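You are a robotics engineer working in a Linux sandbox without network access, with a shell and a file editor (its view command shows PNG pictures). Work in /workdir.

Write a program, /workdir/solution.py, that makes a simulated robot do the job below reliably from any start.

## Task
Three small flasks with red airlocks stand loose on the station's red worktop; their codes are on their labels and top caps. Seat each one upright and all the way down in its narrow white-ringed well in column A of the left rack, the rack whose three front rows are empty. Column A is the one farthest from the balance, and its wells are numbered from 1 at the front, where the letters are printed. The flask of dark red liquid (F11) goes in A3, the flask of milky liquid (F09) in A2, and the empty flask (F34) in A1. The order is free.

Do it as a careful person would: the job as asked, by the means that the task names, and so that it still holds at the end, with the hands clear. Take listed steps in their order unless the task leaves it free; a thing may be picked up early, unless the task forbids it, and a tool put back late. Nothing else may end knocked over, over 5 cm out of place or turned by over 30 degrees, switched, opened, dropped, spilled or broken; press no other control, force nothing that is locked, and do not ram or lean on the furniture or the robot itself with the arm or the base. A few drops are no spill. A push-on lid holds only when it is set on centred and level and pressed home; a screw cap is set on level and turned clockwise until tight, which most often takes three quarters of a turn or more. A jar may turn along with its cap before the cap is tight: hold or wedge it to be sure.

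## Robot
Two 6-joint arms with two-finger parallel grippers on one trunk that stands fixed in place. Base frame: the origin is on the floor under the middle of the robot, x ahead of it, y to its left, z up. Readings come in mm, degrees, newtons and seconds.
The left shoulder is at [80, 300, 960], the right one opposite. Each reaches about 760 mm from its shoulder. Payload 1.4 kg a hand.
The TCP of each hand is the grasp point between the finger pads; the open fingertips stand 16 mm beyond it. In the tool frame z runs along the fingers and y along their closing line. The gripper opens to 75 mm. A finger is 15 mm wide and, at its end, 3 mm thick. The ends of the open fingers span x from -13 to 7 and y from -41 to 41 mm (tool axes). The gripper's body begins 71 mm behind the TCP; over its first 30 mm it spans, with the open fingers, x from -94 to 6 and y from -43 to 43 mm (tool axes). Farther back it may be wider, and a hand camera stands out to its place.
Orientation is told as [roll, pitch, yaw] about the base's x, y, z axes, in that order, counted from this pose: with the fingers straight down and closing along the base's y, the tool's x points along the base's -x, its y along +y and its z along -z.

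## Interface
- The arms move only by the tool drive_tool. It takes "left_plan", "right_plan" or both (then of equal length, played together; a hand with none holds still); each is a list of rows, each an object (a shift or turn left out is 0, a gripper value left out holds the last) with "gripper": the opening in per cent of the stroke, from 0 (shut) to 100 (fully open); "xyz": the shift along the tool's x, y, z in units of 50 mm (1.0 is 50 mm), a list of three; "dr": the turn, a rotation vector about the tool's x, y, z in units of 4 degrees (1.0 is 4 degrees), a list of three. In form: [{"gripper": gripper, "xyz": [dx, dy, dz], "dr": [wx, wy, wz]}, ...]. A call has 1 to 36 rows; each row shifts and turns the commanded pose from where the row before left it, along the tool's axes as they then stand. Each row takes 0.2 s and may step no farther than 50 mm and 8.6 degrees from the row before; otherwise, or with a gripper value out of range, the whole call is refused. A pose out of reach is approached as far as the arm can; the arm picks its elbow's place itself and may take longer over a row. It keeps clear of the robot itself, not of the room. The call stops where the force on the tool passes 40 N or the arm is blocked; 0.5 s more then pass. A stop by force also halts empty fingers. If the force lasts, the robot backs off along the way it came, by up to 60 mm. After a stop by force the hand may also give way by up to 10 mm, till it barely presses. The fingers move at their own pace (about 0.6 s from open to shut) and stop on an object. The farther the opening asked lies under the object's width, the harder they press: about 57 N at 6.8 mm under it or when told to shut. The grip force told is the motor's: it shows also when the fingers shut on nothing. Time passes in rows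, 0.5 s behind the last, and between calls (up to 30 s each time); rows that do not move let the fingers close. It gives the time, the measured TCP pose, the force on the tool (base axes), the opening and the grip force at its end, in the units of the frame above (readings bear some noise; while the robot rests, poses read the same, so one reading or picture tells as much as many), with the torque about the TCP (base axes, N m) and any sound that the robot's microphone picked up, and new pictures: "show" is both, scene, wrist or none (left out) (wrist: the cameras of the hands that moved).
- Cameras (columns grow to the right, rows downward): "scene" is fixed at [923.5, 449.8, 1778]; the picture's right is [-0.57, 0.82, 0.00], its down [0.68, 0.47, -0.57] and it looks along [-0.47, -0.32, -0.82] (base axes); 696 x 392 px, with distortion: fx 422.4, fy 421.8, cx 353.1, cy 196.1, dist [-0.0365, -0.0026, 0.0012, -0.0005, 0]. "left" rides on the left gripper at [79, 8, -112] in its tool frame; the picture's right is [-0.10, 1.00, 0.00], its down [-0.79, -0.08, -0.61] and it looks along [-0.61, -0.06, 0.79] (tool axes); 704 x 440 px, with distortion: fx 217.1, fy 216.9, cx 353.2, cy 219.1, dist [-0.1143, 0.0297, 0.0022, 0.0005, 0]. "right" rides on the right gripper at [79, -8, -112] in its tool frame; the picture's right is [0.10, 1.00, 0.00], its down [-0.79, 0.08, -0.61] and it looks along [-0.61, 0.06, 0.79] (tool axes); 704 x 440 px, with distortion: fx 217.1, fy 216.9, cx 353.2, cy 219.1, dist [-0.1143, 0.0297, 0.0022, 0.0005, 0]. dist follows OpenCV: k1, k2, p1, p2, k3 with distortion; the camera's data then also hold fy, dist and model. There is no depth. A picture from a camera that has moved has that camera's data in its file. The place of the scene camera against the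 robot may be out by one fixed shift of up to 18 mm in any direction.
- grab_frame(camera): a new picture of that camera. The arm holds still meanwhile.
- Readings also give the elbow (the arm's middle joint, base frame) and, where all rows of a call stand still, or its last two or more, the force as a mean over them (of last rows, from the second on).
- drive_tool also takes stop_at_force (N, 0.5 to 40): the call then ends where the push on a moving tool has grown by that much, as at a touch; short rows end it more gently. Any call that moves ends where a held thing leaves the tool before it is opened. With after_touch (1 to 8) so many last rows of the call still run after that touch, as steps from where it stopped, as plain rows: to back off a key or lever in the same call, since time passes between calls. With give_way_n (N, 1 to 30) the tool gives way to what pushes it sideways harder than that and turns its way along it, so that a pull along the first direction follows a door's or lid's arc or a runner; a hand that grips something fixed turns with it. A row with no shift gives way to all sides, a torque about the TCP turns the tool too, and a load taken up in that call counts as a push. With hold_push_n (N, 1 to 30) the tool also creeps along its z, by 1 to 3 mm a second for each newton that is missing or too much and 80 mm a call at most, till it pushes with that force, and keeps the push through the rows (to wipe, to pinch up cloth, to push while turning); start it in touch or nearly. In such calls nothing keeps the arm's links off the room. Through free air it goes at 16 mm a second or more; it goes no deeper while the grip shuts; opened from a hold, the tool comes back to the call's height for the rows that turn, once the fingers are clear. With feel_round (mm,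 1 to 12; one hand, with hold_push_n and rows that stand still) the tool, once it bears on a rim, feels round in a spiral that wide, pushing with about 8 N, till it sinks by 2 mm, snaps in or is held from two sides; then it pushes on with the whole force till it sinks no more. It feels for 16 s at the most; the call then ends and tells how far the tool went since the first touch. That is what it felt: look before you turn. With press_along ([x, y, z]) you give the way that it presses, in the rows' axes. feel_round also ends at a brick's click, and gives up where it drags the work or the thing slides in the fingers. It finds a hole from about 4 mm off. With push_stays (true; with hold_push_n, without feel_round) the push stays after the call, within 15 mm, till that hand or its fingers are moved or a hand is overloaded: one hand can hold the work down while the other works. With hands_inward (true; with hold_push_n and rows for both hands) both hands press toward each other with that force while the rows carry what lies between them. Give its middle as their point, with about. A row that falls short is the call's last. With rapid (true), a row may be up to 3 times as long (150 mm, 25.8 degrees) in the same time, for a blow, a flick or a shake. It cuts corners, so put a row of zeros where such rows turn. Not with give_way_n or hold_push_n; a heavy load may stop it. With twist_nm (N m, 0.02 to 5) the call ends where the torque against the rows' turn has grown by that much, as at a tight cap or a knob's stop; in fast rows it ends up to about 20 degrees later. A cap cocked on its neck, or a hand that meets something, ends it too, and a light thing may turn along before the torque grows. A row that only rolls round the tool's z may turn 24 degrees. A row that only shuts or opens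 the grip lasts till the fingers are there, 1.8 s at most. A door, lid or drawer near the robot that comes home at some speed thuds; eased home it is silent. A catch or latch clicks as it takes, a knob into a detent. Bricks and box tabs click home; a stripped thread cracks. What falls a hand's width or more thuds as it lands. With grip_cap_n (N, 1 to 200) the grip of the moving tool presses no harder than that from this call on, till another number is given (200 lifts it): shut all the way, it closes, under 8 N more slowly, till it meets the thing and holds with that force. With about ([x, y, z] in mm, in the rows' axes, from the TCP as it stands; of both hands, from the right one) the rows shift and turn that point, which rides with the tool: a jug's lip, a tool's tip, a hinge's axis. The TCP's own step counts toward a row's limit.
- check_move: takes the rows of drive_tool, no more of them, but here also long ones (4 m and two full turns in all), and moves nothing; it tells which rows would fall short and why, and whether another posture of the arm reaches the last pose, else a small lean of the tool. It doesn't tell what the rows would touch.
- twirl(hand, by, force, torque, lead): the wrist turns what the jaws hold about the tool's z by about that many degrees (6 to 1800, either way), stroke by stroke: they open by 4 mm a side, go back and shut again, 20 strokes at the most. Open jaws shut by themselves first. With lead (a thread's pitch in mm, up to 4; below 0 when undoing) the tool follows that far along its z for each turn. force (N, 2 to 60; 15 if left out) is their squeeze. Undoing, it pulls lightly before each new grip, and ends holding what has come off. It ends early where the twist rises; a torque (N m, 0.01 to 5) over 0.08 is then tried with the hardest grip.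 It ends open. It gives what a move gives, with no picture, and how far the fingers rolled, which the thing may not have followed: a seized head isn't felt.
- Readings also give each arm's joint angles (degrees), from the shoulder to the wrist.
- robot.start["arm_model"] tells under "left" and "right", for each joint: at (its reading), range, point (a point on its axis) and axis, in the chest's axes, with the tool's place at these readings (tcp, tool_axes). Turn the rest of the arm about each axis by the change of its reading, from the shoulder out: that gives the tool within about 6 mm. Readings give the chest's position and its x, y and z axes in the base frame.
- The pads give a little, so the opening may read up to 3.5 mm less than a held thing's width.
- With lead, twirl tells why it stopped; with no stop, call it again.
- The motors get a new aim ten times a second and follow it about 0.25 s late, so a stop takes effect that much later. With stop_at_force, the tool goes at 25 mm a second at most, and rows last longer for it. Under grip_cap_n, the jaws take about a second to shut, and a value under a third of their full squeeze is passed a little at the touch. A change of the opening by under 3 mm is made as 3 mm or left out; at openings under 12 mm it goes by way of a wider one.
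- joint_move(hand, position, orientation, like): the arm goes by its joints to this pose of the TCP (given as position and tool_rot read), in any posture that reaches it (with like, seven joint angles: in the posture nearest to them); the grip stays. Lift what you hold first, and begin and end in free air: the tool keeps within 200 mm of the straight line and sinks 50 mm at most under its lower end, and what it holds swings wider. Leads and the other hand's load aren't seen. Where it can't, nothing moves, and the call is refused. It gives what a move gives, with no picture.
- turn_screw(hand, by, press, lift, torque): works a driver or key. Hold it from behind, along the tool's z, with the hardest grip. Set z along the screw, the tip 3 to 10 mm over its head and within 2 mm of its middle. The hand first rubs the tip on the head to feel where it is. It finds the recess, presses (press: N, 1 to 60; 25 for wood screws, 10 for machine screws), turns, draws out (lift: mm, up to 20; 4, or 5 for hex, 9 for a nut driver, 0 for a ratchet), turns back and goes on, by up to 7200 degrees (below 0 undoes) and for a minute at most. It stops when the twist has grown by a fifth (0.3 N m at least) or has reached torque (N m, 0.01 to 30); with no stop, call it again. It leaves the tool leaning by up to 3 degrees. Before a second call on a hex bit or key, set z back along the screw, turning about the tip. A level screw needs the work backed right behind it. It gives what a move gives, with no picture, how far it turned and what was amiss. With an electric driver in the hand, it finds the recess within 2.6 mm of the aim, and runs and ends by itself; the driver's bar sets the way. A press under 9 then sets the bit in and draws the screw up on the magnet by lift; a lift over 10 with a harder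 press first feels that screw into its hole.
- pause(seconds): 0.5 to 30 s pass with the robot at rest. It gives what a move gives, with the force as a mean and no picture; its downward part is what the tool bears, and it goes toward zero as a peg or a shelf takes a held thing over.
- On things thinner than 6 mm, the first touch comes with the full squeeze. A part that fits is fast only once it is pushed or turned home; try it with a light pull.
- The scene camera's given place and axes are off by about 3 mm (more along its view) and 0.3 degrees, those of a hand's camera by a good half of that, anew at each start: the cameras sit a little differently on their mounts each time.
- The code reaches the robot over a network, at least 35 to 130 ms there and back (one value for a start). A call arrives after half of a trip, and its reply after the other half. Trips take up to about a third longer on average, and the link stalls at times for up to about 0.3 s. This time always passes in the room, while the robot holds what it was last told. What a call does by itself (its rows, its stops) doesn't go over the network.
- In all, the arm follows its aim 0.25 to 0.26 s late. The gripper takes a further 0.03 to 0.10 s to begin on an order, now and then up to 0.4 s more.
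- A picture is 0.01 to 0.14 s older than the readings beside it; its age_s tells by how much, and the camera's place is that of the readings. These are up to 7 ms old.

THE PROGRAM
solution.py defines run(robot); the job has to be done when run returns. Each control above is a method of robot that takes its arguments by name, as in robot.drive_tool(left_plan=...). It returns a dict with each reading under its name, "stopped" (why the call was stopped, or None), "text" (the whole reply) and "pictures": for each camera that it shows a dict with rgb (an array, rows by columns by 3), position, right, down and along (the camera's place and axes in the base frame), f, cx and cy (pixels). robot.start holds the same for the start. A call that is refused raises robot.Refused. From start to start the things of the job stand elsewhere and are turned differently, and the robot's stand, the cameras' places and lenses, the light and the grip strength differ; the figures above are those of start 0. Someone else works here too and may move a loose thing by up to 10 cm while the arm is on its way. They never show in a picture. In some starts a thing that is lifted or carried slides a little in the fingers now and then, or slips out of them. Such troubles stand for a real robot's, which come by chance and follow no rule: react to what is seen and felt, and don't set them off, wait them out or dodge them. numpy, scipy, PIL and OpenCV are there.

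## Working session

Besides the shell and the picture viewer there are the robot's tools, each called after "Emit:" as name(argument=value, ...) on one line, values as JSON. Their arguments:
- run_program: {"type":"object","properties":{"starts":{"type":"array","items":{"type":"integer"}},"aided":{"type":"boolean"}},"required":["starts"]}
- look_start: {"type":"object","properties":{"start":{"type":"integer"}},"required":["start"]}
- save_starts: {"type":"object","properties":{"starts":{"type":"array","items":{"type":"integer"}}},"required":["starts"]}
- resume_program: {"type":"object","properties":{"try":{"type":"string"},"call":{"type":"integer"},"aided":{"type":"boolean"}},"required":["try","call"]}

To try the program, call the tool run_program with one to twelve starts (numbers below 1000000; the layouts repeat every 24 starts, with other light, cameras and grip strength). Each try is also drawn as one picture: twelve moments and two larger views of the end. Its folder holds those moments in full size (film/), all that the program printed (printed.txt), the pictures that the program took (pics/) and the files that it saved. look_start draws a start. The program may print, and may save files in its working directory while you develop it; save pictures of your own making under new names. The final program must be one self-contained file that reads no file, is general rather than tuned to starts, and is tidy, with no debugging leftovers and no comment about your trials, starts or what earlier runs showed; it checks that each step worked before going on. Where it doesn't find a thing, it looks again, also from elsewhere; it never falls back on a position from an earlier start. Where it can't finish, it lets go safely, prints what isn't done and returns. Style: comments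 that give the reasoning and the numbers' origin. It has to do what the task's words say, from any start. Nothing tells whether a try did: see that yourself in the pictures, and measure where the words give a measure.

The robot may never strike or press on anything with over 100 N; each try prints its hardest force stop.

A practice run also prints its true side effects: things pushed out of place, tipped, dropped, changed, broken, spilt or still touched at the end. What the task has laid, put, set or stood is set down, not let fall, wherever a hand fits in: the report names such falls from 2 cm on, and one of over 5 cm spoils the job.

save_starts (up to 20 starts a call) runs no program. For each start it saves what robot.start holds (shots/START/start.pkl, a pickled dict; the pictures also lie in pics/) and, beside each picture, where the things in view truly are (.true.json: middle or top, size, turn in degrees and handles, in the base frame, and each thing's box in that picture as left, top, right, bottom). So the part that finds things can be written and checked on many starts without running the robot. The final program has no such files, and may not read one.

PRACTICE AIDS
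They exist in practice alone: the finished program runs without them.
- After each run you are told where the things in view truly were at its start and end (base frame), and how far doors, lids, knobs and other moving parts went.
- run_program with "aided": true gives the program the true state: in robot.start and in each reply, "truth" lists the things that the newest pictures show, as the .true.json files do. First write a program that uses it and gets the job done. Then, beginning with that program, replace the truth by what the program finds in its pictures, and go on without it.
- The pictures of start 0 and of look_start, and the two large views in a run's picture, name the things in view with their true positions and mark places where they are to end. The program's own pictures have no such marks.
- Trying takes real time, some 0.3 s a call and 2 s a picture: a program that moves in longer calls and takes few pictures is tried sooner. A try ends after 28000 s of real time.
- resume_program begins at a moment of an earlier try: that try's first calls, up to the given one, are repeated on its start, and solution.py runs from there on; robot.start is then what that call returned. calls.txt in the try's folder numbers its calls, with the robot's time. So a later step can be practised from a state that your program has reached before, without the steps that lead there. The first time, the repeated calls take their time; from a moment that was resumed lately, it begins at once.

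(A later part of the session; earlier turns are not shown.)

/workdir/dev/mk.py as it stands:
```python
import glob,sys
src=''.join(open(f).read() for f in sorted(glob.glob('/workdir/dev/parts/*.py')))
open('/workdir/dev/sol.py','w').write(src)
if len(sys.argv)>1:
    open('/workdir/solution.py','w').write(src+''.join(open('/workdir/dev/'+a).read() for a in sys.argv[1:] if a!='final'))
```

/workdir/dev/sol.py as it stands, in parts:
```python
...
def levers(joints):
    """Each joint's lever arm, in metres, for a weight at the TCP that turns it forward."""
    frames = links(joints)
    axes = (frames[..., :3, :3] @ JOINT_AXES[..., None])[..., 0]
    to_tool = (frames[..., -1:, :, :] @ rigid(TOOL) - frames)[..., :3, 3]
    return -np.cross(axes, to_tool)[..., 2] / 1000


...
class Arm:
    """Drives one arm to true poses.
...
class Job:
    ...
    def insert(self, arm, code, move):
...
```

```bash
cd /workdir; cut -c1-230 runs/010_start0/dbg.txt | head -90
```

```text
  1 r t2 start n5 at [ 395.  -303.3  996.3] h0 p90.4 miss [-1.  -0.4  2.2] e [-0.1 -0.1 -0.4  0.6 -0.   0.1] trim [0. 0. 0. 0. 0. 0.] w75.0
  2 r t4 start n12 at [ 318.6 -301.1 1199.7] h-0 p48.0 miss [-1.4  1.1 -0.3] e [ 0.  -0.3  0.3 -0.  -0.3 -0. ] trim [0. 0. 0. 0. 0. 0.] w75.0
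  3 l t6 start n5 at [306.3 299.5 993.6] h-0 p90.0 miss [-0.5 -0.6 -0.5] e [-0.1  0.2 -0.   0.1  0.1  0.1] trim [0. 0. 0. 0. 0. 0.] w75.0
  4 l t9 start n12 at [ 320.3  301.9 1199.8] h0 p47.8 miss [ 0.3  1.8 -0.2] e [ 0.3 -0.2  0.4 -0.4 -0.1 -0. ] trim [0. 0. 0. 0. 0. 0.] w75.0
  5 l t10 start n2 at [ 320.8  299.2 1200.6] h-0 p48.1 miss [ 0.8 -0.8  0.6] e [-0.1  0.4 -0.5  0.3  0.1 -0.2] trim [0. 0. 0. 0. 0. 0.] w75.0
  6 l t11 start n1 at [ 320.8  299.2 1200.6] h-0 p48.1 miss [ 0.8 -0.8  0.6] e [-0.1  0.4 -0.5  0.3  0.1 -0.2] trim [0. 0. 0. 0. 0. 0.] w75.0
      TRUE [-181.2   41.6  859.5] [-261.1  -97.5  859.5] [-284.9 -268.   859.5]
      plan_route [[-152.0, 153.0, 1196.0, -44.0, 49.0], [-153.0, 153.0, 1198.0, -44.0, 49.0], [-153.0, 152.0, 1200.0, -44.0, 48.0]]
  7 l t13 survey/travel n2 at [-153.1  152.7 1198.4] h-44 p48.1 miss [-0.3  0.2 -1.6] e [-0.3 -0.3  0.6 -0.3 -0.5  0. ] trim [ 0.1 -0.2  0.3 -0.2 -0.   0.1] w75.0
  8 l t13 survey n1 at [-152.9  152.9 1198.9] h-44 p47.9 miss [-0.3  0.5 -1.2] e [-0.2 -0.4  0.7 -0.4 -0.4  0.1] trim [ 0.1 -0.2  0.3 -0.2 -0.   0.1] w75.0
      TRUE [-181.2   41.6  859.5] [-261.1  -97.5  859.5] [-284.9 -268.   859.5]
      rack n500 innov [ 0.7 -1.1  0.7  0.2  0.   0. ] sd [1.  1.5 1.9 0.2 0.2 0.1]
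      plan_route [[-228.0, 143.0, 1142.0, -57.0, 42.0], [-275.0, 135.0, 1151.0, -68.0, 43.0], [-293.0, 170.0, 1180.0, -75.0, 48.0]]
  9 l t16 survey/travel n11 at [-292.7  169.6 1178.2] h-75 p48.3 miss [ 0.6 -0.3 -1.5] e [ 0.  -0.   0.4 -0.2  0.  -0.3] trim [ 0.2 -0.  -0.1  0.1  0.2  0.1] w75.0
 10 l t17 survey n1 at [-292.7  169.6 1178.2] h-75 p48.3 miss [ 0.6 -0.3 -1.5] e [ 0.  -0.   0.4 -0.2  0.  -0.3] trim [ 0.2 -0.  -0.1  0.1  0.2  0.1] w75.0
      TRUE [-181.2   41.6  859.5] [-261.1  -97.5  859.5] [-284.9 -268.   859.5]
      rack n444 innov [ 2.6  4.4  1.9 -0.4 -0.2  0.6] sd [1.3 2.2 2.3 0.2 0.1 0.2]
      plan_route [[-251.0, 129.0, 1115.0, -75.0, 38.0], [-80.0, -2.0, 1124.0, -75.0, 17.0], [-12.0, -27.0, 1198.0, -93.0, 29.0]]
 11 l t22 survey/travel n19 at [ -17.2  -20.1 1191.3] h-93 p28.8 miss [-1.9  1.   3.2] e [ 0.3 -4.6  8.6 -5.   0.2 -0. ] trim [ 0.2 -0.  -0.3  0.2  0.2  0.3] w75.0
 12 l t23 survey n1 at [ -17.   -20.5 1187.8] h-93 p29.4 miss [-1.6  1.2 -0.4] e [ 0.3 -3.2  6.5 -3.4  0.1  0.1] trim [ 0.2 -0.  -0.3  0.2  0.2  0.3] w75.0
      TRUE [-181.2   41.6  859.5] [-261.1  -97.5  859.5]
      rack n261 innov [ 4.2 -3.4  7.7  0.6  0.2 -0.8] sd [1.  1.6 1.4 0.3 0.2 0.1]
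      spot_flasks [([-264.0, -104.0, 860.0], [55.0, 50.0, 66.0]), ([-284.0, -268.0, 860.0], [13.0, 55.0, 63.0]), ([-184.0, 44.0, 860.0], [43.0, 52.0, 0.0])]
      body_colour [0.5799999833106995, 0.7300000190734863]
      body_colour [-0.41999998688697815, 0.33000001311302185]
      body_colour [0.47999998927116394, 0.4699999988079071]
      plan_route [[-69.0, -17.0, 1203.0, -84.0, 28.0], [-252.0, -153.0, 1182.0, -78.0, 30.0], [-307.0, -229.0, 1118.0, -60.0, 25.0]]
 13 l t28 take/travel n18 at [-306.6 -232.3 1115.7] h-60 p26.1 miss [ 2.8 -1.7 -1.8] e [ 0.1  2.  -3.5  2.7  0.5  0.3] trim [ 0.   1.9 -3.   2.2  0.1  0.2] w75.0
 14 l t29 take n1 at [-306.8 -232.3 1115.8] h-60 p26.1 miss [ 2.7 -1.8 -1.7] e [ 0.1  2.  -3.5  2.6  0.6  0.3] trim [ 0.   1.9 -3.   2.2  0.1  0.2] w75.0
      TRUE [-284.9 -268.   859.5] [-261.1  -97.5  859.5] [-181.2   41.6  859.5]
      rack n183 innov [-4.1  8.1  5.6 -0.1  0.3  1. ] sd [1.3 1.7 2.5 0.3 0.2 0.1]
      spot_flasks [([-290.0, -268.0, 860.0], [59.0])]
      measure_flask [-284.1 -273.7  857.2] change [ 5.9 -5.7 -2.8 -0.   0.  -0. ] share 0.45
 15 l t31 take n5 at [-294.6 -254.6 1060.8] h-60 p25.1 miss [ 0.8  0.5 -1.4] e [-0.1  0.4 -0.5  0.4 -0.5 -0. ] trim [-0.1  0.7 -0.9  0.7 -0.2  0. ] w75.0
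 16 l t32 take n1 at [-295.2 -255.3 1059.7] h-60 p25.3 miss [ 1.  -0.4 -2.4] e [ 0.   0.5 -0.4  0.3  0.1 -0. ] trim [-0.1  0.5 -0.6  0.4  0.1  0. ] w75.0
 17 l t32 take n1 at [-295.  -255.2 1059.7] h-60 p25.3 miss [ 1.1 -0.1 -2.4] e [ 0.   0.5 -0.5  0.4 -0.1 -0.1] trim [-0.1  0.2 -0.3  0.2  0.1  0. ] w75.0
 18 l t33 take n1 at [-295.4 -254.8 1059.2] h-60 p25.4 miss [ 0.5 -0.3 -3. ] e [ 0.1  0.3 -0.1  0.2  0.4  0.1] trim [-0.1 -0.2 -0.  -0.   0.1  0.1] w75.0
 19 l t34 take n1 at [-296.5 -254.8 1059.6] h-60 p25.0 miss [-0.  -1.3 -2.5] e [-0.2  0.2  0.3 -0.4 -0.2  0. ] trim [-0.2 -0.3  0.  -0.1 -0.1  0.1] w75.0
 20 l t35 take n1 at [-294.4 -254.3 1062. ] h-60 p25.2 miss [ 0.6  0.8 -0.1] e [ 0.1  0.2 -0.5  0.5  0.   0. ] trim [-0.1 -0.4 -0.1  0.1 -0.   0.1] w75.0
 21 l t36 take n1 at [-294.5 -254.3 1062.5] h-60 p25.1 miss [0.5 0.7 0.3] e [ 0.1  0.2 -0.5  0.5 -0.2  0. ] trim [-0.1 -0.4 -0.1  0.1 -0.   0.1] w75.0
      TRUE [-284.9 -268.   859.5] [-261.1  -97.5  859.5] [-181.2   41.6  859.5]
      rack n118 innov [ 2.6 -1.3 -3.1  0.6 -0.   0.3] sd [1.3 2.2 3.  0.3 0.2 0.2]
      measure_flask [-283.8 -270.3  858.1] change [ 0.3  3.4  0.9 -0.  -0.  -0. ] share 0.51
 22 l t37 take n5 at [-284.1 -269.4 1017. ] h-60 p24.7 miss [-0.9  0.2  6.5] e [ 0.  -0.7 -0.1  0.3  0.2 -0.1] trim [-0.1 -0.6  0.2 -0.2  0.1  0.1] w75.0
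 23 l t38 take n1 at [-283.1 -269.3 1013. ] h-60 p24.7 miss [-0.5  1.1  2.5] e [-0.  -0.4  0.2 -0.1 -0.3  0.1] trim [-0.1 -0.2  0.2 -0.3 -0.1  0.2] w75.0
 24 l t39 take n1 at [-283.7 -269.9 1011.3] h-60 p24.9 miss [-0.2  0.3  0.7] e [-0.  -0.2  0.2 -0.1 -0.1 -0.2] trim [-0.1  0.1  0.1 -0.3  0.1  0.1] w75.0
 25 l t40 take n1 at [-283.6 -269.9 1011.3] h-60 p24.9 miss [-0.2  0.4  0.7] e [ 0.  -0.2  0.2 -0.1 -0.1 -0.1] trim [-0.1  0.1  0.1 -0.3  0.1  0.1] w75.0
      TRUE [-284.9 -268.   859.5] [-261.1  -97.5  859.5] [-181.2   41.6  859.5]
      rack n83 innov [ 1.  -0.3 -5.4  0.8 -0.1  0.2] sd [1.7 3.6 3.8 0.7 0.2 0.3]
      measure_flask [-285.5 -269.7  859.1] change [-1.7  0.6  1.1  0.  -0.   0. ] share 0.47
 26 l t41 take n2 at [-286.1 -270.7 1012.1] h-60 p24.8 miss [ 0.6 -1.   0.4] e [-0.   0.1 -0.1 -0.3  0.1  0.3] trim [-0.1  0.1  0.  -0.2  0.1  0.2] w75.0
 27 l t42 take n2 at [-287.2 -270.6 1012.5] h-60 p24.8 miss [ 0.  -1.9  0.9] e [-0.2  0.1 -0.3 -0.  -0.2  0.3] trim [-0.1  0.1  0.  -0.2  0.1  0.2] w42.8
 28 l t43 take n1 at [-285.5 -269.7  859.1] h-60 p24.8 miss [ 0.5 -1.3  0.9] e [-0.2  0.1 -0.3 -0.  -0.2  0.3] trim [-0.1  0.1  0.  -0.2  0.1  0.2] w42.8
      TRUE-model: foot [-0.5  1.1  1.4] collar [-0.6 -0.7  1.4] tilt [-0.  -0.7] foot at [-284.8 -268.7  860.5]
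      rack None
 29 l t45 take n4 at [-282.3 -272.6  860.8] h-60 p24.2 miss [4.7 0.1 2.6] e [ 0.1 -0.   0.1 -1.  -0.1  0.3] trim [-0.1  0.1  0.  -0.2  0.1  0.2] w42.8
 30 l t46 take n6 at [-286.3 -266.2  892.2] h-60 p25.3 miss [-2.9 -0.3 -6.1] e [-0.3 -0.1  1.3 -0.8 -0.1  0.2] trim [-0.1  0.1  0.  -0.2  0.1  0.2] w42.8
 31 l t47 take n1 at [-286.5 -266.2  892.3] h-60 p25.3 miss [-2.9 -0.4 -6. ] e [-0.3 -0.1  1.2 -0.7 -0.2  0.1] trim [-0.1  0.1  0.  -0.2  0.1  0.2] w42.8
      TRUE-model: foot [-1.1 -0.4 -0.8] collar [-0.2 -2.1 -0.8] tilt [ 0.9 -0.9] foot at [-287.4 -265.3  891.5]
      rack None
      plan_route [[-206.0, -174.0, 1176.0, -39.0, 25.0], [-11.0, -36.0, 1193.0, -18.0, 25.0], [177.0, -2.0, 1128.0, -33.0, 25.0]]
 32 l t54 insert/travel n26 at [175.9   2.4 972.2] h-33 p25.4 miss [-3.1  1.4 -2.3] e [ 0.2 -0.2  0.4  0.3  0.2  0.1] trim [ 0.1  0.2 -0.7  0.2  0.3  0.1] w42.8
 33 l t54 insert n1 at [178.8  -1.2 975.7] h-33 p24.6 miss [ 1.3 -0.   1.2] e [-0.1  0.1 -0.2 -0.1 -0.3 -0. ] trim [-0.1  0.3 -1.   0.   0.2  0.1] w42.8
 34 l t55 insert n1 at [178.4  -1.7 975.6] h-33 p24.6 miss [ 1.4 -0.7  1.1] e [-0.1  0.  -0.1 -0.2 -0.1  0. ] trim [-0.1  0.3 -1.   0.   0.2  0.1] w42.8
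      TRUE-model: foot [-1.1 -2.   1.9] collar [-1.3 -3.3  1.9] tilt [-0.3 -0.4] foot at [176.4  -2.8 977.5]
      rack n142 innov [-1.6  1.1 -3.2 -0.1  0.1 -0.2] sd [1.1 1.5 2.6 0.4 0.2 0.1]
 35 l t56 insert n2 at [175.1  -0.2 971.3] h-33 p25.3 miss [-1.3 -1.2 -3.1] e [-0.1  0.3 -0.2  0.4 -0.1 -0.1] trim [-0.1  0.3 -1.   0.   0.2  0.1] w42.8
 36 l t57 insert n1 at [176.4   2.1 970.9] h-33 p25.3 miss [-1.4  1.5 -3.5] e [0.1 0.2 0.1 0.2 0.1 0.2] trim [ 0.   0.1 -0.8 -0.2  0.2  0.1] w42.8
 37 l t58 insert n1 at [176.   -1.1 972.5] h-33 p25.0 miss [-0.  -1.5 -2. ] e [-0.1  0.2 -0.1  0.1  0.  -0.1] trim [-0.1 -0.  -0.9 -0.4  0.1  0. ] w42.8
 38 l t59 insert n1 at [178.3  -0.1 972.3] h-33 p24.9 miss [ 1.4  0.7 -2.1] e [ 0.1  0.3  0.1 -0.3 -0.1 -0.1] trim [-0.  -0.2 -0.8 -0.4  0.1  0.1] w42.8
 39 l t59 insert n1 at [174.4  -0.3 970.9] h-33 p25.3 miss [-1.8 -1.7 -3.5] e [-0.1  0.1  0.3  0.2  0.2  0. ] trim [-0.1 -0.3 -0.8 -0.3  0.2  0.1] w42.8
 40 l t60 insert n1 at [180.7  -0.1 979.5] h-33 p24.0 miss [3.4 2.  5. ] e [ 0.2 -0.1 -0.3 -0.5  0.   0. ] trim [-0.  -0.4 -1.  -0.3  0.   0.1] w42.8
 41 l t61 insert n1 at [174.    1.6 970.7] h-33 p25.4 miss [-3.2 -0.3 -3.8] e [-0.1 -0.2  0.8  0.1 -0.2  0.1] trim [-0.1 -0.3 -0.8 -0.1  0.   0.1] w42.8
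 42 l t62 insert/lower n2 at [177.4   0.4 966. ] h-33 p25.0 miss [ 0.3  0.6 -1.5] e [ 0.1  0.2 -0.1  0.   0.2  0.2] trim [-0.  -0.2 -1.3 -0.1  0.1  0.1] w42.8
 43 l t63 insert/lower n2 at [176.2  -1.  959.2] h-33 p25.1 miss [ 0.1 -1.2 -2.2] e [-0.1  0.3 -0.1  0.  -0.2 -0.2] trim [-0.1 -0.3 -1.2 -0.1  0.  -0. ] w42.8
 44 l t64 insert/lower n2 at [175.8   0.4 954.6] h-33 p25.2 miss [-1.  -0.3 -0.9] e [ 0.1  0.2 -0.4  0.5  0.2 -0.1] trim [-0.  -0.5 -1.2 -0.1  0.1  0.1] w42.8
 45 l t65 insert/lower n2 at [176.4  -1.2 950.1] h-33 p24.8 miss [ 0.4 -1.3  0.6] e [-0.1  0.  -0.2  0.   0.1  0.1] trim [-0.1 -0.6 -0.9 -0.5  0.   0.1] w42.8
 46 l t66 insert/lower n2 at [178.7   1.1 945.1] h-33 p24.6 miss [1.  1.8 1.7] e [ 0.1 -0.  -0.1 -0.1 -0.2  0. ] trim [ 0.  -0.6 -0.8 -0.5 -0.   0.1] w42.8
 47 l t67 insert/lower n2 at [178.8  -1.7 944.6] h-33 p23.9 miss [ 2.7 -0.5  7.2] e [-0.1 -0.4 -0.2 -0.3 -0.2  0.1] trim [-0.  -0.6 -0.8 -0.4  0.1  0. ] w42.8
 48 l t68 insert n5 at [174.2   3.8 978.5] h-33 p24.1 miss [-0.2  1.7  4.1] e [ 0.  -1.   1.3 -0.9 -0.3  0.1] trim [-0.1 -0.3 -0.8 -0.1  0.   0.1] w42.8
 49 l t69 insert n1 at [173.2   2.7 977.5] h-33 p24.7 miss [-0.4  0.3  3.1] e [ 0.1  0.1 -0.9  0.7  0.3  0.1] trim [-0.1  0.3 -1.6  0.5  0.2  0.1] w42.8
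 50 l t70 insert n1 at [172.4   1.6 977.6] h-33 p24.7 miss [-0.5 -1.1  3.1] e [-0.1  0.1 -0.8  0.7 -0.   0.1] trim [-0.2  0.2 -1.1  0.1 -0.   0. ] w42.8
 51 l t71 insert n1 at [173.6   2.6 973.6] h-33 p24.9 miss [-0.1  0.3 -0.8] e [ 0.1  0.1 -0.1  0.1 -0.1 -0.2] trim [-0.1  0.2 -0.6 -0.3 -0.  -0. ] w42.8
 52 l t72 insert/lower n2 at [170.9   2.2 954.6] h-33 p26.2 miss [ -2.1  -1.4 -12.9] e [-0.3  0.8  0.6  0.  -0.3  0.1] trim [-0.2  0.1 -0.5 -0.4  0.   0.1] w42.8
 53 l t73 insert/lower n2 at [172.3   2.3 959.2] h-33 p25.4 miss [-1.  -0.6 -2.2] e [-0.   0.7 -1.1  1.  -0.1 -0.2] trim [ 0.  -0.4 -0.8 -0.4  0.2  0. ] w42.8
 54 l t74 insert/lower n2 at [173.5   2.4 953.1] h-33 p25.1 miss [ 0.   0.1 -2.3] e [ 0.   0.2 -0.  -0.   0.1  0. ] trim [ 0.  -0.8 -0.2 -1.   0.2  0.1] w42.8
 55 l t75 insert/lower n2 at [174.6   1.9 949.4] h-33 p24.7 miss [ 1.1  0.3 -0. ] e [ 0.   0.   0.1 -0.3  0.1  0. ] trim [ 0.  -1.  -0.2 -1.   0.2  0.1] w42.8
 56 l t76 insert/lower n2 at [176.2   1.2 947.8] h-33 p24.1 miss [2.9 0.6 4.3] e [ 0.1 -0.2 -0.1 -0.5  0.1  0.1] trim [-0.  -1.  -0.2 -0.8  0.2  0.1] w42.8
 57 l t77 insert/lower n2 at [176.8   0.6 940.6] h-33 p23.8 miss [3.7 0.4 3.2] e [-0.2 -0.5  0.9 -1.5 -0.7 -0. ] trim [-0.1 -0.9 -0.2 -0.5  0.1  0.1] w42.8
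 58 l t78 insert/lower n2 at [176.9   1.1 936. ] h-33 p23.8 miss [3.6 0.9 6.5] e [ 0.1 -0.4 -0.  -0.6  0.2  0. ] trim [ 0.1 -0.6 -0.8  0.4  0.5  0.1] w42.8
```

```bash
cd /workdir; cat > dev/jq2.py <<'E'
import sys,pickle; sys.path.insert(0,'/workdir/dev')
from sol import *
np.set_printoptions(precision=2,suppress=True,linewidth=200,sign=' ',floatmode='fixed')
L=pickle.load(open(sys.argv[1]+'/log.pkl','rb')); pc=pq=0
for i,e in enumerate(L):
    c=e.get('cmd',None)
    if c is None: c=e['aim']+e['trim']+Arm.SLACK*e['way']-e['load']*Arm.COMPLIANCE*levers(e['aim'])
    if int(sys.argv[2])<=i+1<=int(sys.argv[3]): print(i+1,'n%2d'%e['n'],'elb %.0f'%e['q'][2],'dcmd',(c-pc)[:5],'dq',(e['q']-pq)[:5],'q-cmd',(e['q']-c)[:5])
    pc,pq=c,e['q']
print(L[45]['r']['text'])
E
python dev/jq2.py runs/010_start0 29 77; sed -n '91,200p' runs/010_start0/dbg.txt | cut -c1-110 | grep lower
```

```text
29 n 4 elb 74 dcmd [ 0.40 -2.05 -0.04 -3.15 -0.00] dq [ 0.33 -0.17  0.41 -1.00  0.03] q-cmd [ 0.05  1.49  0.61  1.96 -0.01]
30 n 6 elb 66 dcmd [ -0.35   0.98 -10.28   9.19   0.04] dq [-0.34  0.06 -8.16  9.43  0.06] q-cmd [ 0.07  0.57  2.73  2.20 -0.00]
31 n 1 elb 66 dcmd [ 0.00  0.00  0.00  0.00  0.00] dq [-0.04  0.04 -0.10  0.09 -0.13] q-cmd [ 0.03  0.61  2.63  2.29 -0.13]
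32 n26 elb 46 dcmd [ 59.73   1.47 -19.41  12.91  29.30] dq [ 59.65   1.37 -19.54  13.90  29.08] q-cmd [-0.05  0.51  2.50  3.28 -0.35]
33 n 1 elb 46 dcmd [-0.52  0.10 -0.22 -0.90 -0.63] dq [-0.31  0.22 -0.54 -0.48 -0.50] q-cmd [ 0.16  0.64  2.18  3.70 -0.22]
34 n 1 elb 46 dcmd [ 0.00  0.00  0.00  0.00  0.00] dq [ 0.00 -0.01  0.05 -0.03  0.20] q-cmd [ 0.16  0.62  2.23  3.67 -0.02]
35 n 2 elb 46 dcmd [-0.07 -0.91  1.52 -0.50 -0.09] dq [-0.09  0.19  0.51  0.10 -0.09] q-cmd [ 0.14  1.72  1.22  4.27 -0.02]
36 n 1 elb 47 dcmd [ 0.48 -0.20  0.14 -0.25  0.55] dq [ 0.27 -0.13  0.31 -0.18  0.23] q-cmd [-0.06  1.79  1.39  4.34 -0.35]
37 n 1 elb 47 dcmd [-0.49 -0.12 -0.95 -0.15 -0.58] dq [-0.26  0.03 -0.18 -0.15 -0.11] q-cmd [ 0.17  1.94  2.16  4.34  0.12]
38 n 1 elb 47 dcmd [ 0.47 -0.14  0.96 -0.05 -0.01] dq [ 0.18  0.03  0.16 -0.38 -0.11] q-cmd [-0.12  2.12  1.35  4.01  0.02]
39 n 1 elb 47 dcmd [-0.44 -0.16 -0.03  0.88  0.55] dq [-0.14 -0.20  0.26  0.45  0.33] q-cmd [ 0.17  2.08  1.64  3.58 -0.20]
40 n 1 elb 46 dcmd [ 0.45 -0.04 -1.09 -0.79 -0.64] dq [ 0.27 -0.16 -0.63 -0.61 -0.21] q-cmd [-0.00  1.95  2.10  3.76  0.22]
41 n 1 elb 47 dcmd [-0.52  0.86  1.09  0.97 -0.01] dq [-0.32 -0.14  1.11  0.53 -0.24] q-cmd [ 0.19  0.96  2.11  3.31  0.00]
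42 n 2 elb 50 dcmd [ 0.48 -1.66  2.86 -3.09  0.63] dq [ 0.20 -0.56  2.47 -2.40  0.38] q-cmd [-0.09  2.05  1.72  4.00 -0.25]
43 n 2 elb 53 dcmd [-0.44 -0.84  2.65 -1.90 -0.59] dq [-0.19 -0.66  2.62 -1.86 -0.32] q-cmd [ 0.16  2.23  1.68  4.04  0.02]
44 n 2 elb 55 dcmd [ 0.48 -0.77  2.46 -1.83  0.60] dq [ 0.22 -0.63  2.04 -1.31  0.40] q-cmd [-0.10  2.37  1.27  4.56 -0.18]
45 n 2 elb 57 dcmd [-0.45 -0.68  2.52 -2.05 -0.64] dq [-0.22 -0.73  2.55 -2.22 -0.16] q-cmd [ 0.13  2.32  1.30  4.38  0.30]
46 n 2 elb 59 dcmd [ 0.48 -0.48  2.21 -1.69 -0.04] dq [ 0.22 -0.55  2.17 -1.83 -0.26] q-cmd [-0.13  2.25  1.26  4.25  0.08]
47 n 2 elb 61 dcmd [-0.45 -0.36  2.06 -1.54  0.62] dq [-0.23 -0.78  1.91 -1.84 -0.03] q-cmd [ 0.09  1.84  1.11  3.95 -0.58]
48 n 5 elb 50 dcmd [  0.29   3.34 -13.27  11.16  -0.09] dq [  0.15   1.64 -10.88   9.54  -0.06] q-cmd [-0.05  0.14  3.50  2.33 -0.55]
49 n 1 elb 48 dcmd [-0.02  0.63 -0.77  0.55  0.16] dq [ 0.09  1.16 -2.16  1.60  0.59] q-cmd [ 0.05  0.67  2.12  3.38 -0.12]
50 n 1 elb 48 dcmd [-0.47 -0.87  1.43 -1.11 -0.69] dq [-0.26 -0.03  0.05 -0.02 -0.35] q-cmd [ 0.26  1.51  0.74  4.47  0.22]
51 n 1 elb 49 dcmd [ 0.48 -0.05  0.50 -0.40  0.02] dq [ 0.22  0.06  0.69 -0.55 -0.03] q-cmd [-0.00  1.62  0.93  4.32  0.18]
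52 n 2 elb 53 dcmd [-0.44 -0.99  3.23 -2.32  0.04] dq [-0.35 -0.21  3.87 -2.36 -0.23] q-cmd [ 0.08  2.40  1.57  4.28 -0.09]
53 n 2 elb 54 dcmd [ 0.57 -1.16  2.13 -1.83  0.68] dq [ 0.25 -0.78  0.78 -0.80  0.22] q-cmd [-0.24  2.78  0.22  5.31 -0.55]
54 n 2 elb 57 dcmd [ 0.02 -1.00  2.99 -2.37  0.05] dq [ 0.08 -1.05  3.44 -2.79  0.14] q-cmd [-0.18  2.73  0.67  4.90 -0.45]
55 n 2 elb 59 dcmd [-0.02 -0.63  2.17 -1.69 -0.54] dq [ 0.01 -0.70  2.29 -2.00  0.01] q-cmd [-0.15  2.66  0.79  4.59  0.09]
56 n 2 elb 61 dcmd [-0.02 -0.43  1.98 -1.45 -0.04] dq [ 0.02 -0.64  1.87 -1.83  0.02] q-cmd [-0.11  2.45  0.68  4.21  0.14]
57 n 2 elb 64 dcmd [-0.43 -0.24  1.98 -1.28 -0.04] dq [-0.26 -0.68  2.97 -2.59 -0.74] q-cmd [ 0.06  2.01  1.66  2.91 -0.56]
58 n 2 elb 66 dcmd [ 0.53 -0.08  1.87 -1.15  0.90] dq [ 0.34 -0.27  1.47 -1.19  0.82] q-cmd [-0.13  1.82  1.26  2.87 -0.63]
59 n 6 elb 44 dcmd [ -0.60   8.31 -22.23  14.76  -1.05] dq [ -0.34   7.21 -21.43  15.12  -0.60] q-cmd [ 0.13  0.71  2.06  3.22 -0.19]
60 n 2 elb 48 dcmd [ 0.52 -1.92  4.41 -2.99  0.76] dq [ 0.26 -0.23  4.09 -1.85  0.73] q-cmd [-0.12  2.40  1.74  4.36 -0.22]
61 n 2 elb 50 dcmd [-0.44 -1.33  2.38 -2.16 -0.68] dq [-0.23 -1.21  1.37 -1.86 -0.22] q-cmd [ 0.09  2.53  0.73  4.66  0.23]
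62 n 2 elb 52 dcmd [ 0.50 -0.97  2.99 -2.11 -0.04] dq [ 0.36 -0.66  2.82 -1.86 -0.09] q-cmd [-0.05  2.83  0.55  4.91  0.18]
63 n 2 elb 56 dcmd [-0.51 -0.88  2.64 -2.03  0.01] dq [-0.31 -1.09  3.30 -2.60 -0.08] q-cmd [ 0.15  2.62  1.21  4.33  0.09]
64 n 2 elb 58 dcmd [ 0.48 -0.49  1.92 -1.46  0.56] dq [ 0.24 -0.81  1.77 -1.26  0.15] q-cmd [-0.10  2.30  1.05  4.53 -0.32]
65 n 2 elb 60 dcmd [-0.46 -0.23  2.05 -1.67 -0.03] dq [-0.20 -0.78  2.25 -1.98 -0.34] q-cmd [ 0.17  1.76  1.25  4.23 -0.64]
66 n 5 elb 52 dcmd [ 0.31  1.46 -9.20  9.61 -0.11] dq [ 0.12  0.20 -8.04  8.55  0.37] q-cmd [-0.02  0.50  2.40  3.17 -0.17]
67 n 2 elb 55 dcmd [-0.03 -1.52  3.64 -2.68 -0.55] dq [-0.12  0.16  2.97 -1.64 -0.64] q-cmd [-0.12  2.18  1.74  4.21 -0.26]
68 n 2 elb 57 dcmd [ 0.05 -1.09  2.14 -1.90  0.83] dq [ 0.11 -0.92  1.84 -1.82  0.62] q-cmd [-0.05  2.36  1.44  4.29 -0.48]
69 n 2 elb 58 dcmd [-0.02 -0.83  2.31 -1.81 -0.03] dq [ 0.01 -0.61  1.51 -1.00  0.01] q-cmd [-0.03  2.57  0.63  5.10 -0.44]
70 n 2 elb 61 dcmd [-0.02 -0.70  2.62 -2.18 -0.53] dq [ 0.04 -1.02  3.28 -2.96  0.03] q-cmd [ 0.03  2.26  1.28  4.32  0.12]
71 n 2 elb 62 dcmd [-0.44 -0.30  1.81 -1.34 -0.05] dq [-0.27 -0.23  0.96 -1.44 -0.13] q-cmd [ 0.20  2.33  0.44  4.23  0.05]
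72 n 5 elb 42 dcmd [  0.47  10.47 -22.56  13.89  -0.16] dq [  0.15   8.36 -20.04  12.47  -0.17] q-cmd [-0.12  0.23  2.96  2.81  0.03]
73 n 2 elb 43 dcmd [ 0.03 -1.78  4.16 -2.90  0.63] dq [ 0.07  0.13  1.23 -0.55  0.37] q-cmd [-0.08  2.13  0.03  5.16 -0.23]
74 n 2 elb 47 dcmd [-0.01 -1.43  3.92 -2.88 -0.59] dq [-0.02 -0.13  3.47 -2.25 -0.54] q-cmd [-0.09  3.44 -0.42  5.78 -0.17]
75 n 2 elb 52 dcmd [ 0.00 -1.75  3.34 -2.63  0.73] dq [ 0.06 -2.62  4.71 -3.88  0.56] q-cmd [-0.03  2.57  0.95  4.53 -0.34]
76 n 2 elb 53 dcmd [-0.03 -0.52  1.91 -1.36 -0.60] dq [ 0.07 -0.15  1.10 -1.06 -0.03] q-cmd [ 0.07  2.95  0.14  4.84  0.23]
77 n 2 elb 56 dcmd [-0.47 -0.72  2.55 -1.74 -0.08] dq [-0.37 -1.32  2.94 -2.43 -0.26] q-cmd [ 0.18  2.35  0.53  4.15  0.05]
time_s: 66.0
left_position: [656.0, 429.3, 1111.8]
left_tool_rot: [0.2, -68.1, 11.2]
left_ft_force: [-0.4, -0.8, -5.9]
left_wrist_torque: [0.06, -0.07, -0.07]
left_width: 42.8
left_gripper_force: 56.8
left_joint angles: [-12.5, 31.3, 0.0, 59.4, 21.1, 89.0, -0.5]
left_elbow: [214.0, 333.9, 1185.0]
right_position: [317.8, -301.2, 1202.3]
right_tool_rot: [0.4, -42.4, -0.5]
right_ft_force: [-0.7, 0.7, -1.0]
right_wrist_torque: [-0.03, -0.04, -0.02]
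right_width: 75.0
right_gripper_force: 0.2
right_joint angles: [-0.6, -12.3, 0.0, 66.7, 83.2, 89.6, -0.1]
right_elbow: [24.0, -300.0, 1218.0]
left joints allow a turn about the tool's z of: [110.0, -110.0]
chest position: [0.1, -0.1, 960.1]
chest axes: [[1.0, 0.0, -0.0001], [0.0, 1.0, -0.0001], [0.0001, 0.0001, 1.0]]
 60 l t80 insert/lower n2 at [176.6  -0.6 952.6] h-33 p26.6 miss [ -3.8  -0.7 -14.9] e [ 0.1  0.9  0.6  0.3  0
 61 l t82 insert/lower n2 at [179.6  -4.3 960.9] h-33 p25.0 miss [ 0.7 -2.1 -0.5] e [-0.2  0.5 -0.8  0.4  0.1 
 62 l t82 insert/lower n2 at [181.4   0.3 952.6] h-33 p25.3 miss [-0.3  2.7 -2.9] e [ 0.2  0.5 -0.5  0.4 -0.  
 63 l t83 insert/lower n2 at [179.9  -3.  947.5] h-33 p24.9 miss [ 0.3 -0.9 -2. ] e [-0.1 -0.   0.5 -0.4 -0.1 
 64 l t84 insert/lower n2 at [180.4  -1.3 946.5] h-33 p24.6 miss [-0.2  0.8  3. ] e [ 0.1 -0.3  0.   0.   0.  
 65 l t85 insert/lower n2 at [181.3  -1.8 943.9] h-33 p24.1 miss [0.8 0.9 6.4] e [-0.1 -0.7  0.2 -0.3 -0.3  0.
 67 l t88 insert/lower n2 at [168.8   7.1 955.6] h-33 p26.2 miss [ -2.5   1.5 -11.9] e [-0.1  0.8  0.4  0.2 -0
 68 l t89 insert/lower n2 at [170.    4.7 956.9] h-33 p25.3 miss [-0.2  0.1 -4.5] e [ 0.   0.5 -0.1  0.2  0.1 
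 69 l t90 insert/lower n2 at [169.3   5.1 954.9] h-33 p25.2 miss [-1.   0.2 -0.5] e [ 0.   0.4 -0.9  0.9  0.1 
 70 l t91 insert/lower n2 at [171.3   4.5 950.1] h-33 p24.6 miss [1.  0.7 0.6] e [ 0.1 -0.1  0.3 -0.4  0.1  0.
 71 l t92 insert/lower n2 at [172.5   0.1 949.9] h-33 p23.9 miss [ 4.4 -2.4  6.5] e [-0.2  0.  -0.7 -0.3 -0.  
 73 l t94 insert/lower n2 at [182.3  -4.  965.7] h-33 p25.5 miss [-1.2 -0.5 -1.8] e [ 0.   0.9 -1.6  1.4  0.2 
 74 l t95 insert/lower n2 at [182.7  -1.9 948.6] h-33 p26.6 miss [ -2.    1.5 -12.9] e [ 0.   1.7 -1.1  1.2 -0
 75 l t96 insert/lower n2 at [184.   -4.5 953.2] h-33 p24.8 miss [ 0.5  0.  -2.3] e [ 0.1 -0.2  0.9 -0.8  0.2 
 76 l t97 insert/lower n2 at [185.4  -4.5 949.8] h-33 p24.7 miss [1.7 0.8 0.4] e [ 0.1  0.3 -0.4 -0.   0.1  0.
 77 l t98 insert/lower n2 at [184.7  -7.5 949.3] h-33 p23.9 miss [ 2.8 -2.1  5.8] e [-0.2 -0.5  0.2 -0.7 -0.1 
```

```bash
cd /workdir/dev; wc -l parts/*.py hook.py mk.py; cat parts/1_head.py
```

```text
  215 parts/1_head.py
  191 parts/2_vision.py
  108 parts/3_flasks.py
  144 parts/4_plan.py
  132 parts/5_arm.py
  169 parts/6_job.py
   74 hook.py
    5 mk.py
 1038 total
"""Seat three loose flasks in column A of the left rack.

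The arms' readings are off by degrees, and a well leaves only 3 mm around a flask.  So everything
is measured against the rack: the rings of its wells tell where a hand camera truly is, and these
sightings calibrate the arm.  A flask is gripped from the side by the red collar of its airlock,
carried upright, and lowered into its well by feel.

Lengths are in mm and angles in degrees.  Places are given in the rack's frame: the origin is on
the floor under well A1, x runs along column A toward the back, y to the left, z up.  A pose is a
4 x 4 matrix.  A stance is an unrolled hand pose: (x, y, z, heading, pitch below the horizontal).
"""
import itertools
from collections import namedtuple

import cv2
import numpy as np
from scipy.optimize import least_squares
from scipy.spatial.transform import Rotation

# The job: the row of column A, counted from 0, that each flask belongs in.
ROWS = {"F11": 2, "F09": 1, "F34": 0}

# The station, as measured in pictures and by touch.
TABLE_Z = 860.0
WELL_FLOOR_Z = 893.0
PLATE_Z = 949.5                 # the rack's top; a foot that misses its well comes to rest here
ROW_PITCH, COLUMN_PITCH = 89.0, 89.35
WORKTOP = np.array([[-420.0, -620.0], [-85.0, 220.0]])      # where loose flasks are looked for

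# A flask's parts as (radius, bottom, top), with heights over its foot.  The vent caps of the
# three flasks sit up to 6 mm apart in height; CAP is their mean.
BODY = (29.0, 0.0, 118.0)
PORT = (52.0, 75.0, 105.0)      # a side port sticks out this far, in any direction
COLLAR = (22.2, 140.4, 164.4)
CAP = (16.1, 208.0, 229.5)
GRIP_HEIGHT = 152.5             # the middle of the collar

X, Y, Z = np.eye(3)
RANDOM = np.random.default_rng(0)


class Trouble(Exception):
    """A step did not work out."""


# ---------------------------------------------------------------------------------------- poses

def rigid(place=(0, 0, 0), axes=np.eye(3)):
    """Pose from a place and a rotation matrix.  Like all pose helpers, it takes arrays of them."""
    place = np.asarray(place, float)
    pose = np.zeros(np.broadcast_shapes(place.shape[:-1], axes.shape[:-2]) + (4, 4))
    pose[..., :3, :3], pose[..., :3, 3], pose[..., 3, 3] = axes, place, 1
    return pose


def twist(change):
    """Pose from six numbers: a shift and a rotation vector."""
    change = np.asarray(change, float)
    axes = Rotation.from_rotvec(change.reshape(-1, 6)[:, 3:], degrees=True).as_matrix()
    return rigid(change[..., :3], axes.reshape(change.shape[:-1] + (3, 3)))


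def between(first, second):
    """The six numbers that lead from the first pose to the second, in the first one's axes."""
    step = np.linalg.inv(first) @ second
    turn = Rotation.from_matrix(step[..., :3, :3].reshape(-1, 3, 3)).as_rotvec(degrees=True)
    return np.concatenate([step[..., :3, 3], turn.reshape(step.shape[:-2] + (3,))], -1)


def spin(axis, angle):
    turn = np.multiply.outer(angle, axis)
    return twist(np.concatenate([0 * turn, turn], -1))


def carry(pose, points):
    """Points (n, 3) given in a pose's frame, in the frame around it."""
    return points @ np.swapaxes(pose[..., :3, :3], -1, -2) + pose[..., None, :3, 3]


def hand_pose(stance):
    stance = np.asarray(stance, float)
    return rigid(stance[..., :3]) @ spin(Z, stance[..., 3]) @ spin(Y, 90 + stance[..., 4])


def stance_of(pose):
    heading = np.degrees(np.arctan2(-pose[0, 1], pose[1, 1]))
    return np.r_[pose[:3, 3], heading, np.degrees(np.arctan2(-pose[2, 2], pose[:3, 2] @ level(heading)))]


def unit(vectors):
    return vectors / (np.linalg.norm(vectors, axis=-1, keepdims=True) + 1e-9)


def level(angle):
    """Horizontal unit vectors with these headings."""
    angle = np.radians(angle)
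    return np.stack([np.cos(angle), np.sin(angle), 0 * angle], -1)


def well(row, column=0):
    return np.array([row * ROW_PITCH, -column * COLUMN_PITCH, 0.0])


# ----------------------------------------------------------------------------------- kinematics

# Link lengths from robot.start["arm_model"].  The arm's own frame lies on its first axis at the
# shoulder's height.  The joints: swing, shoulder, elbow, wrist pitch, wrist yaw, roll.
ARM_ORIGIN = {"left": (60, 300, 960), "right": (60, -300, 960)}
SHOULDER, UPPER_ARM, FOREARM, WRIST = 20.0, 264.0, (-60.0, 0.0, 245.0), 74.0
TOOL = np.array([44.0, 0.0, 166.4])
JOINT_OFFSETS = np.array([0 * Z, SHOULDER * X, UPPER_ARM * Z, FOREARM, WRIST * Z, 0 * Z])
JOINT_AXES = np.array([Z, Y, Y, Y, X, Z])
ELBOW_KINK = np.degrees(np.arctan2(-FOREARM[0], FOREARM[2]))
# The joints' ranges, less a margin; the elbow stays 20 degrees short of straight, since the
# drive follows poorly near full stretch.
JOINT_LOW = np.array([-100, -62, ELBOW_KINK + 20, -80, -70, -100])
JOINT_HIGH = np.array([100, 105, 160, 82, 70, 100])


def links(joints):
    """The frame behind each joint, in the arm's frame."""
    frames = [np.eye(4)]
    for offset, axis, angle in zip(JOINT_OFFSETS, JOINT_AXES, np.moveaxis(joints, -1, 0)):
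        frames.append(frames[-1] @ rigid(offset) @ spin(axis, angle))
    return np.stack(frames[1:], -3)


def forward(joints):
    return links(joints)[..., -1, :, :] @ rigid(TOOL)


def levers(joints):
    """Each joint's lever arm, in metres, for a weight at the TCP that turns it forward."""
    frames = links(joints)
    axes = (frames[..., :3, :3] @ JOINT_AXES[..., None])[..., 0]
    to_tool = (frames[..., -1:, :, :] @ rigid(TOOL) - frames)[..., :3, 3]
    return -np.cross(axes, to_tool)[..., 2] / 1000


def inverse(pose):
    """The elbow-up joint angles for a pose; out of reach, the elbow comes out straight."""
    centre = pose[..., :3, 3] - pose[..., :3, :3] @ TOOL
    swing = np.arctan2(centre[..., 1], centre[..., 0])
    axes = (spin(Z, -np.degrees(swing)) @ pose)[..., :3, :3]
    slope = np.arctan2(axes[..., 0, 2], axes[..., 2, 2]) % (2 * np.pi)
    out = np.hypot(centre[..., 0], centre[..., 1]) - SHOULDER - WRIST * np.sin(slope)
    up = centre[..., 2] - WRIST * np.cos(slope)
    fore = np.linalg.norm(FOREARM)
    bend = np.arccos(np.clip((out ** 2 + up ** 2 - UPPER_ARM ** 2 - fore ** 2)
                             / (2 * UPPER_ARM * fore), -1, 1))
    shoulder = np.arctan2(out, up) - np.arctan2(fore * np.sin(bend), UPPER_ARM + fore * np.cos(bend))
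    elbow = bend + np.radians(ELBOW_KINK)
    return np.degrees(np.stack([swing, shoulder, elbow, slope - shoulder - elbow,
                                -np.arcsin(axes[..., 1, 2]),
                                np.arctan2(axes[..., 1, 0], axes[..., 1, 1])], -1))


class Calibration:
    """Where an arm truly is, given its readings, learned from sightings of the rack.

    The unknowns, six of each: the pose of the arm's frame, offsets of the joints, an offset of
    the tool, the joints' flex under the arm's own weight (per metre of lever) and their flex
    under a load (per newton metre).  SPREAD is the size expected of each.  This model explains
    the sightings to about SCATTER.
    """
    SPREAD = np.array([[30, 30, 10, 0.5, 0.5, 4], [2] * 6, [5, 5, 5, 2, 2, 2], [3] * 6,
                       [0.5] * 6]).ravel()
    SCATTER = np.array([1.0, 1.0, 1.0, 0.15, 0.15, 0.15])

    def __init__(self, origin):
        self.origin = origin
        self.values = np.zeros(len(self.SPREAD))
        self.covariance = np.diag(self.SPREAD ** 2)
        self.sightings = []

    @property
    def frame(self):
        return self.origin @ twist(self.values[:6])

    def pose(self, joints, load=0.0, values=None):
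        values = self.values if values is None else values
        frame, offset, tool, flex, give = np.split(values, 5, axis=-1)
        bent = joints + offset + levers(joints) * (flex + np.asarray(load)[..., None] * give)
        return self.origin @ twist(frame) @ forward(bent) @ twist(tool)

    def joints(self, pose, load=0.0):
        """The readings at which the tool truly has this pose."""
        _, offset, tool, flex, give = np.split(self.values, 5)
        joints = inverse(np.linalg.inv(self.frame) @ pose @ np.linalg.inv(twist(tool)))
        return joints - offset - levers(joints - offset) * (flex + load * give)

    def slopes(self, joints, load):
        """How the tool's pose (six numbers in its own axes) changes with each unknown."""
        nudged = self.values + 0.01 * np.eye(len(self.values))
        return between(self.pose(joints, load), self.pose(joints, load, nudged)).T / 0.01

    def doubt(self, joints, load):
        slopes = self.slopes(joints, load)
        return slopes @ self.covariance @ slopes.T + np.diag(self.SCATTER ** 2)

    def learn(self, joints, load, pose, covariance):
        """Add a sighting and fit the unknowns anew; one that fits badly counts for less."""
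        self.sightings.append((joints, load, pose,
                               np.linalg.inv(covariance + np.diag(self.SCATTER ** 2))))
        for turn in range(3):
            normal, pull = np.diag(self.SPREAD ** -2.0), -self.values / self.SPREAD ** 2
            for joints, load, pose, weight in self.sightings:
                miss, slopes = between(self.pose(joints, load), pose), self.slopes(joints, load)
                if turn:
                    weight = weight / (1 + miss @ weight @ miss / 25)
                normal += slopes.T @ weight @ slopes
                pull += slopes.T @ weight @ miss
            self.covariance = np.linalg.inv(normal)
            self.values = self.values + self.covariance @ pull
```

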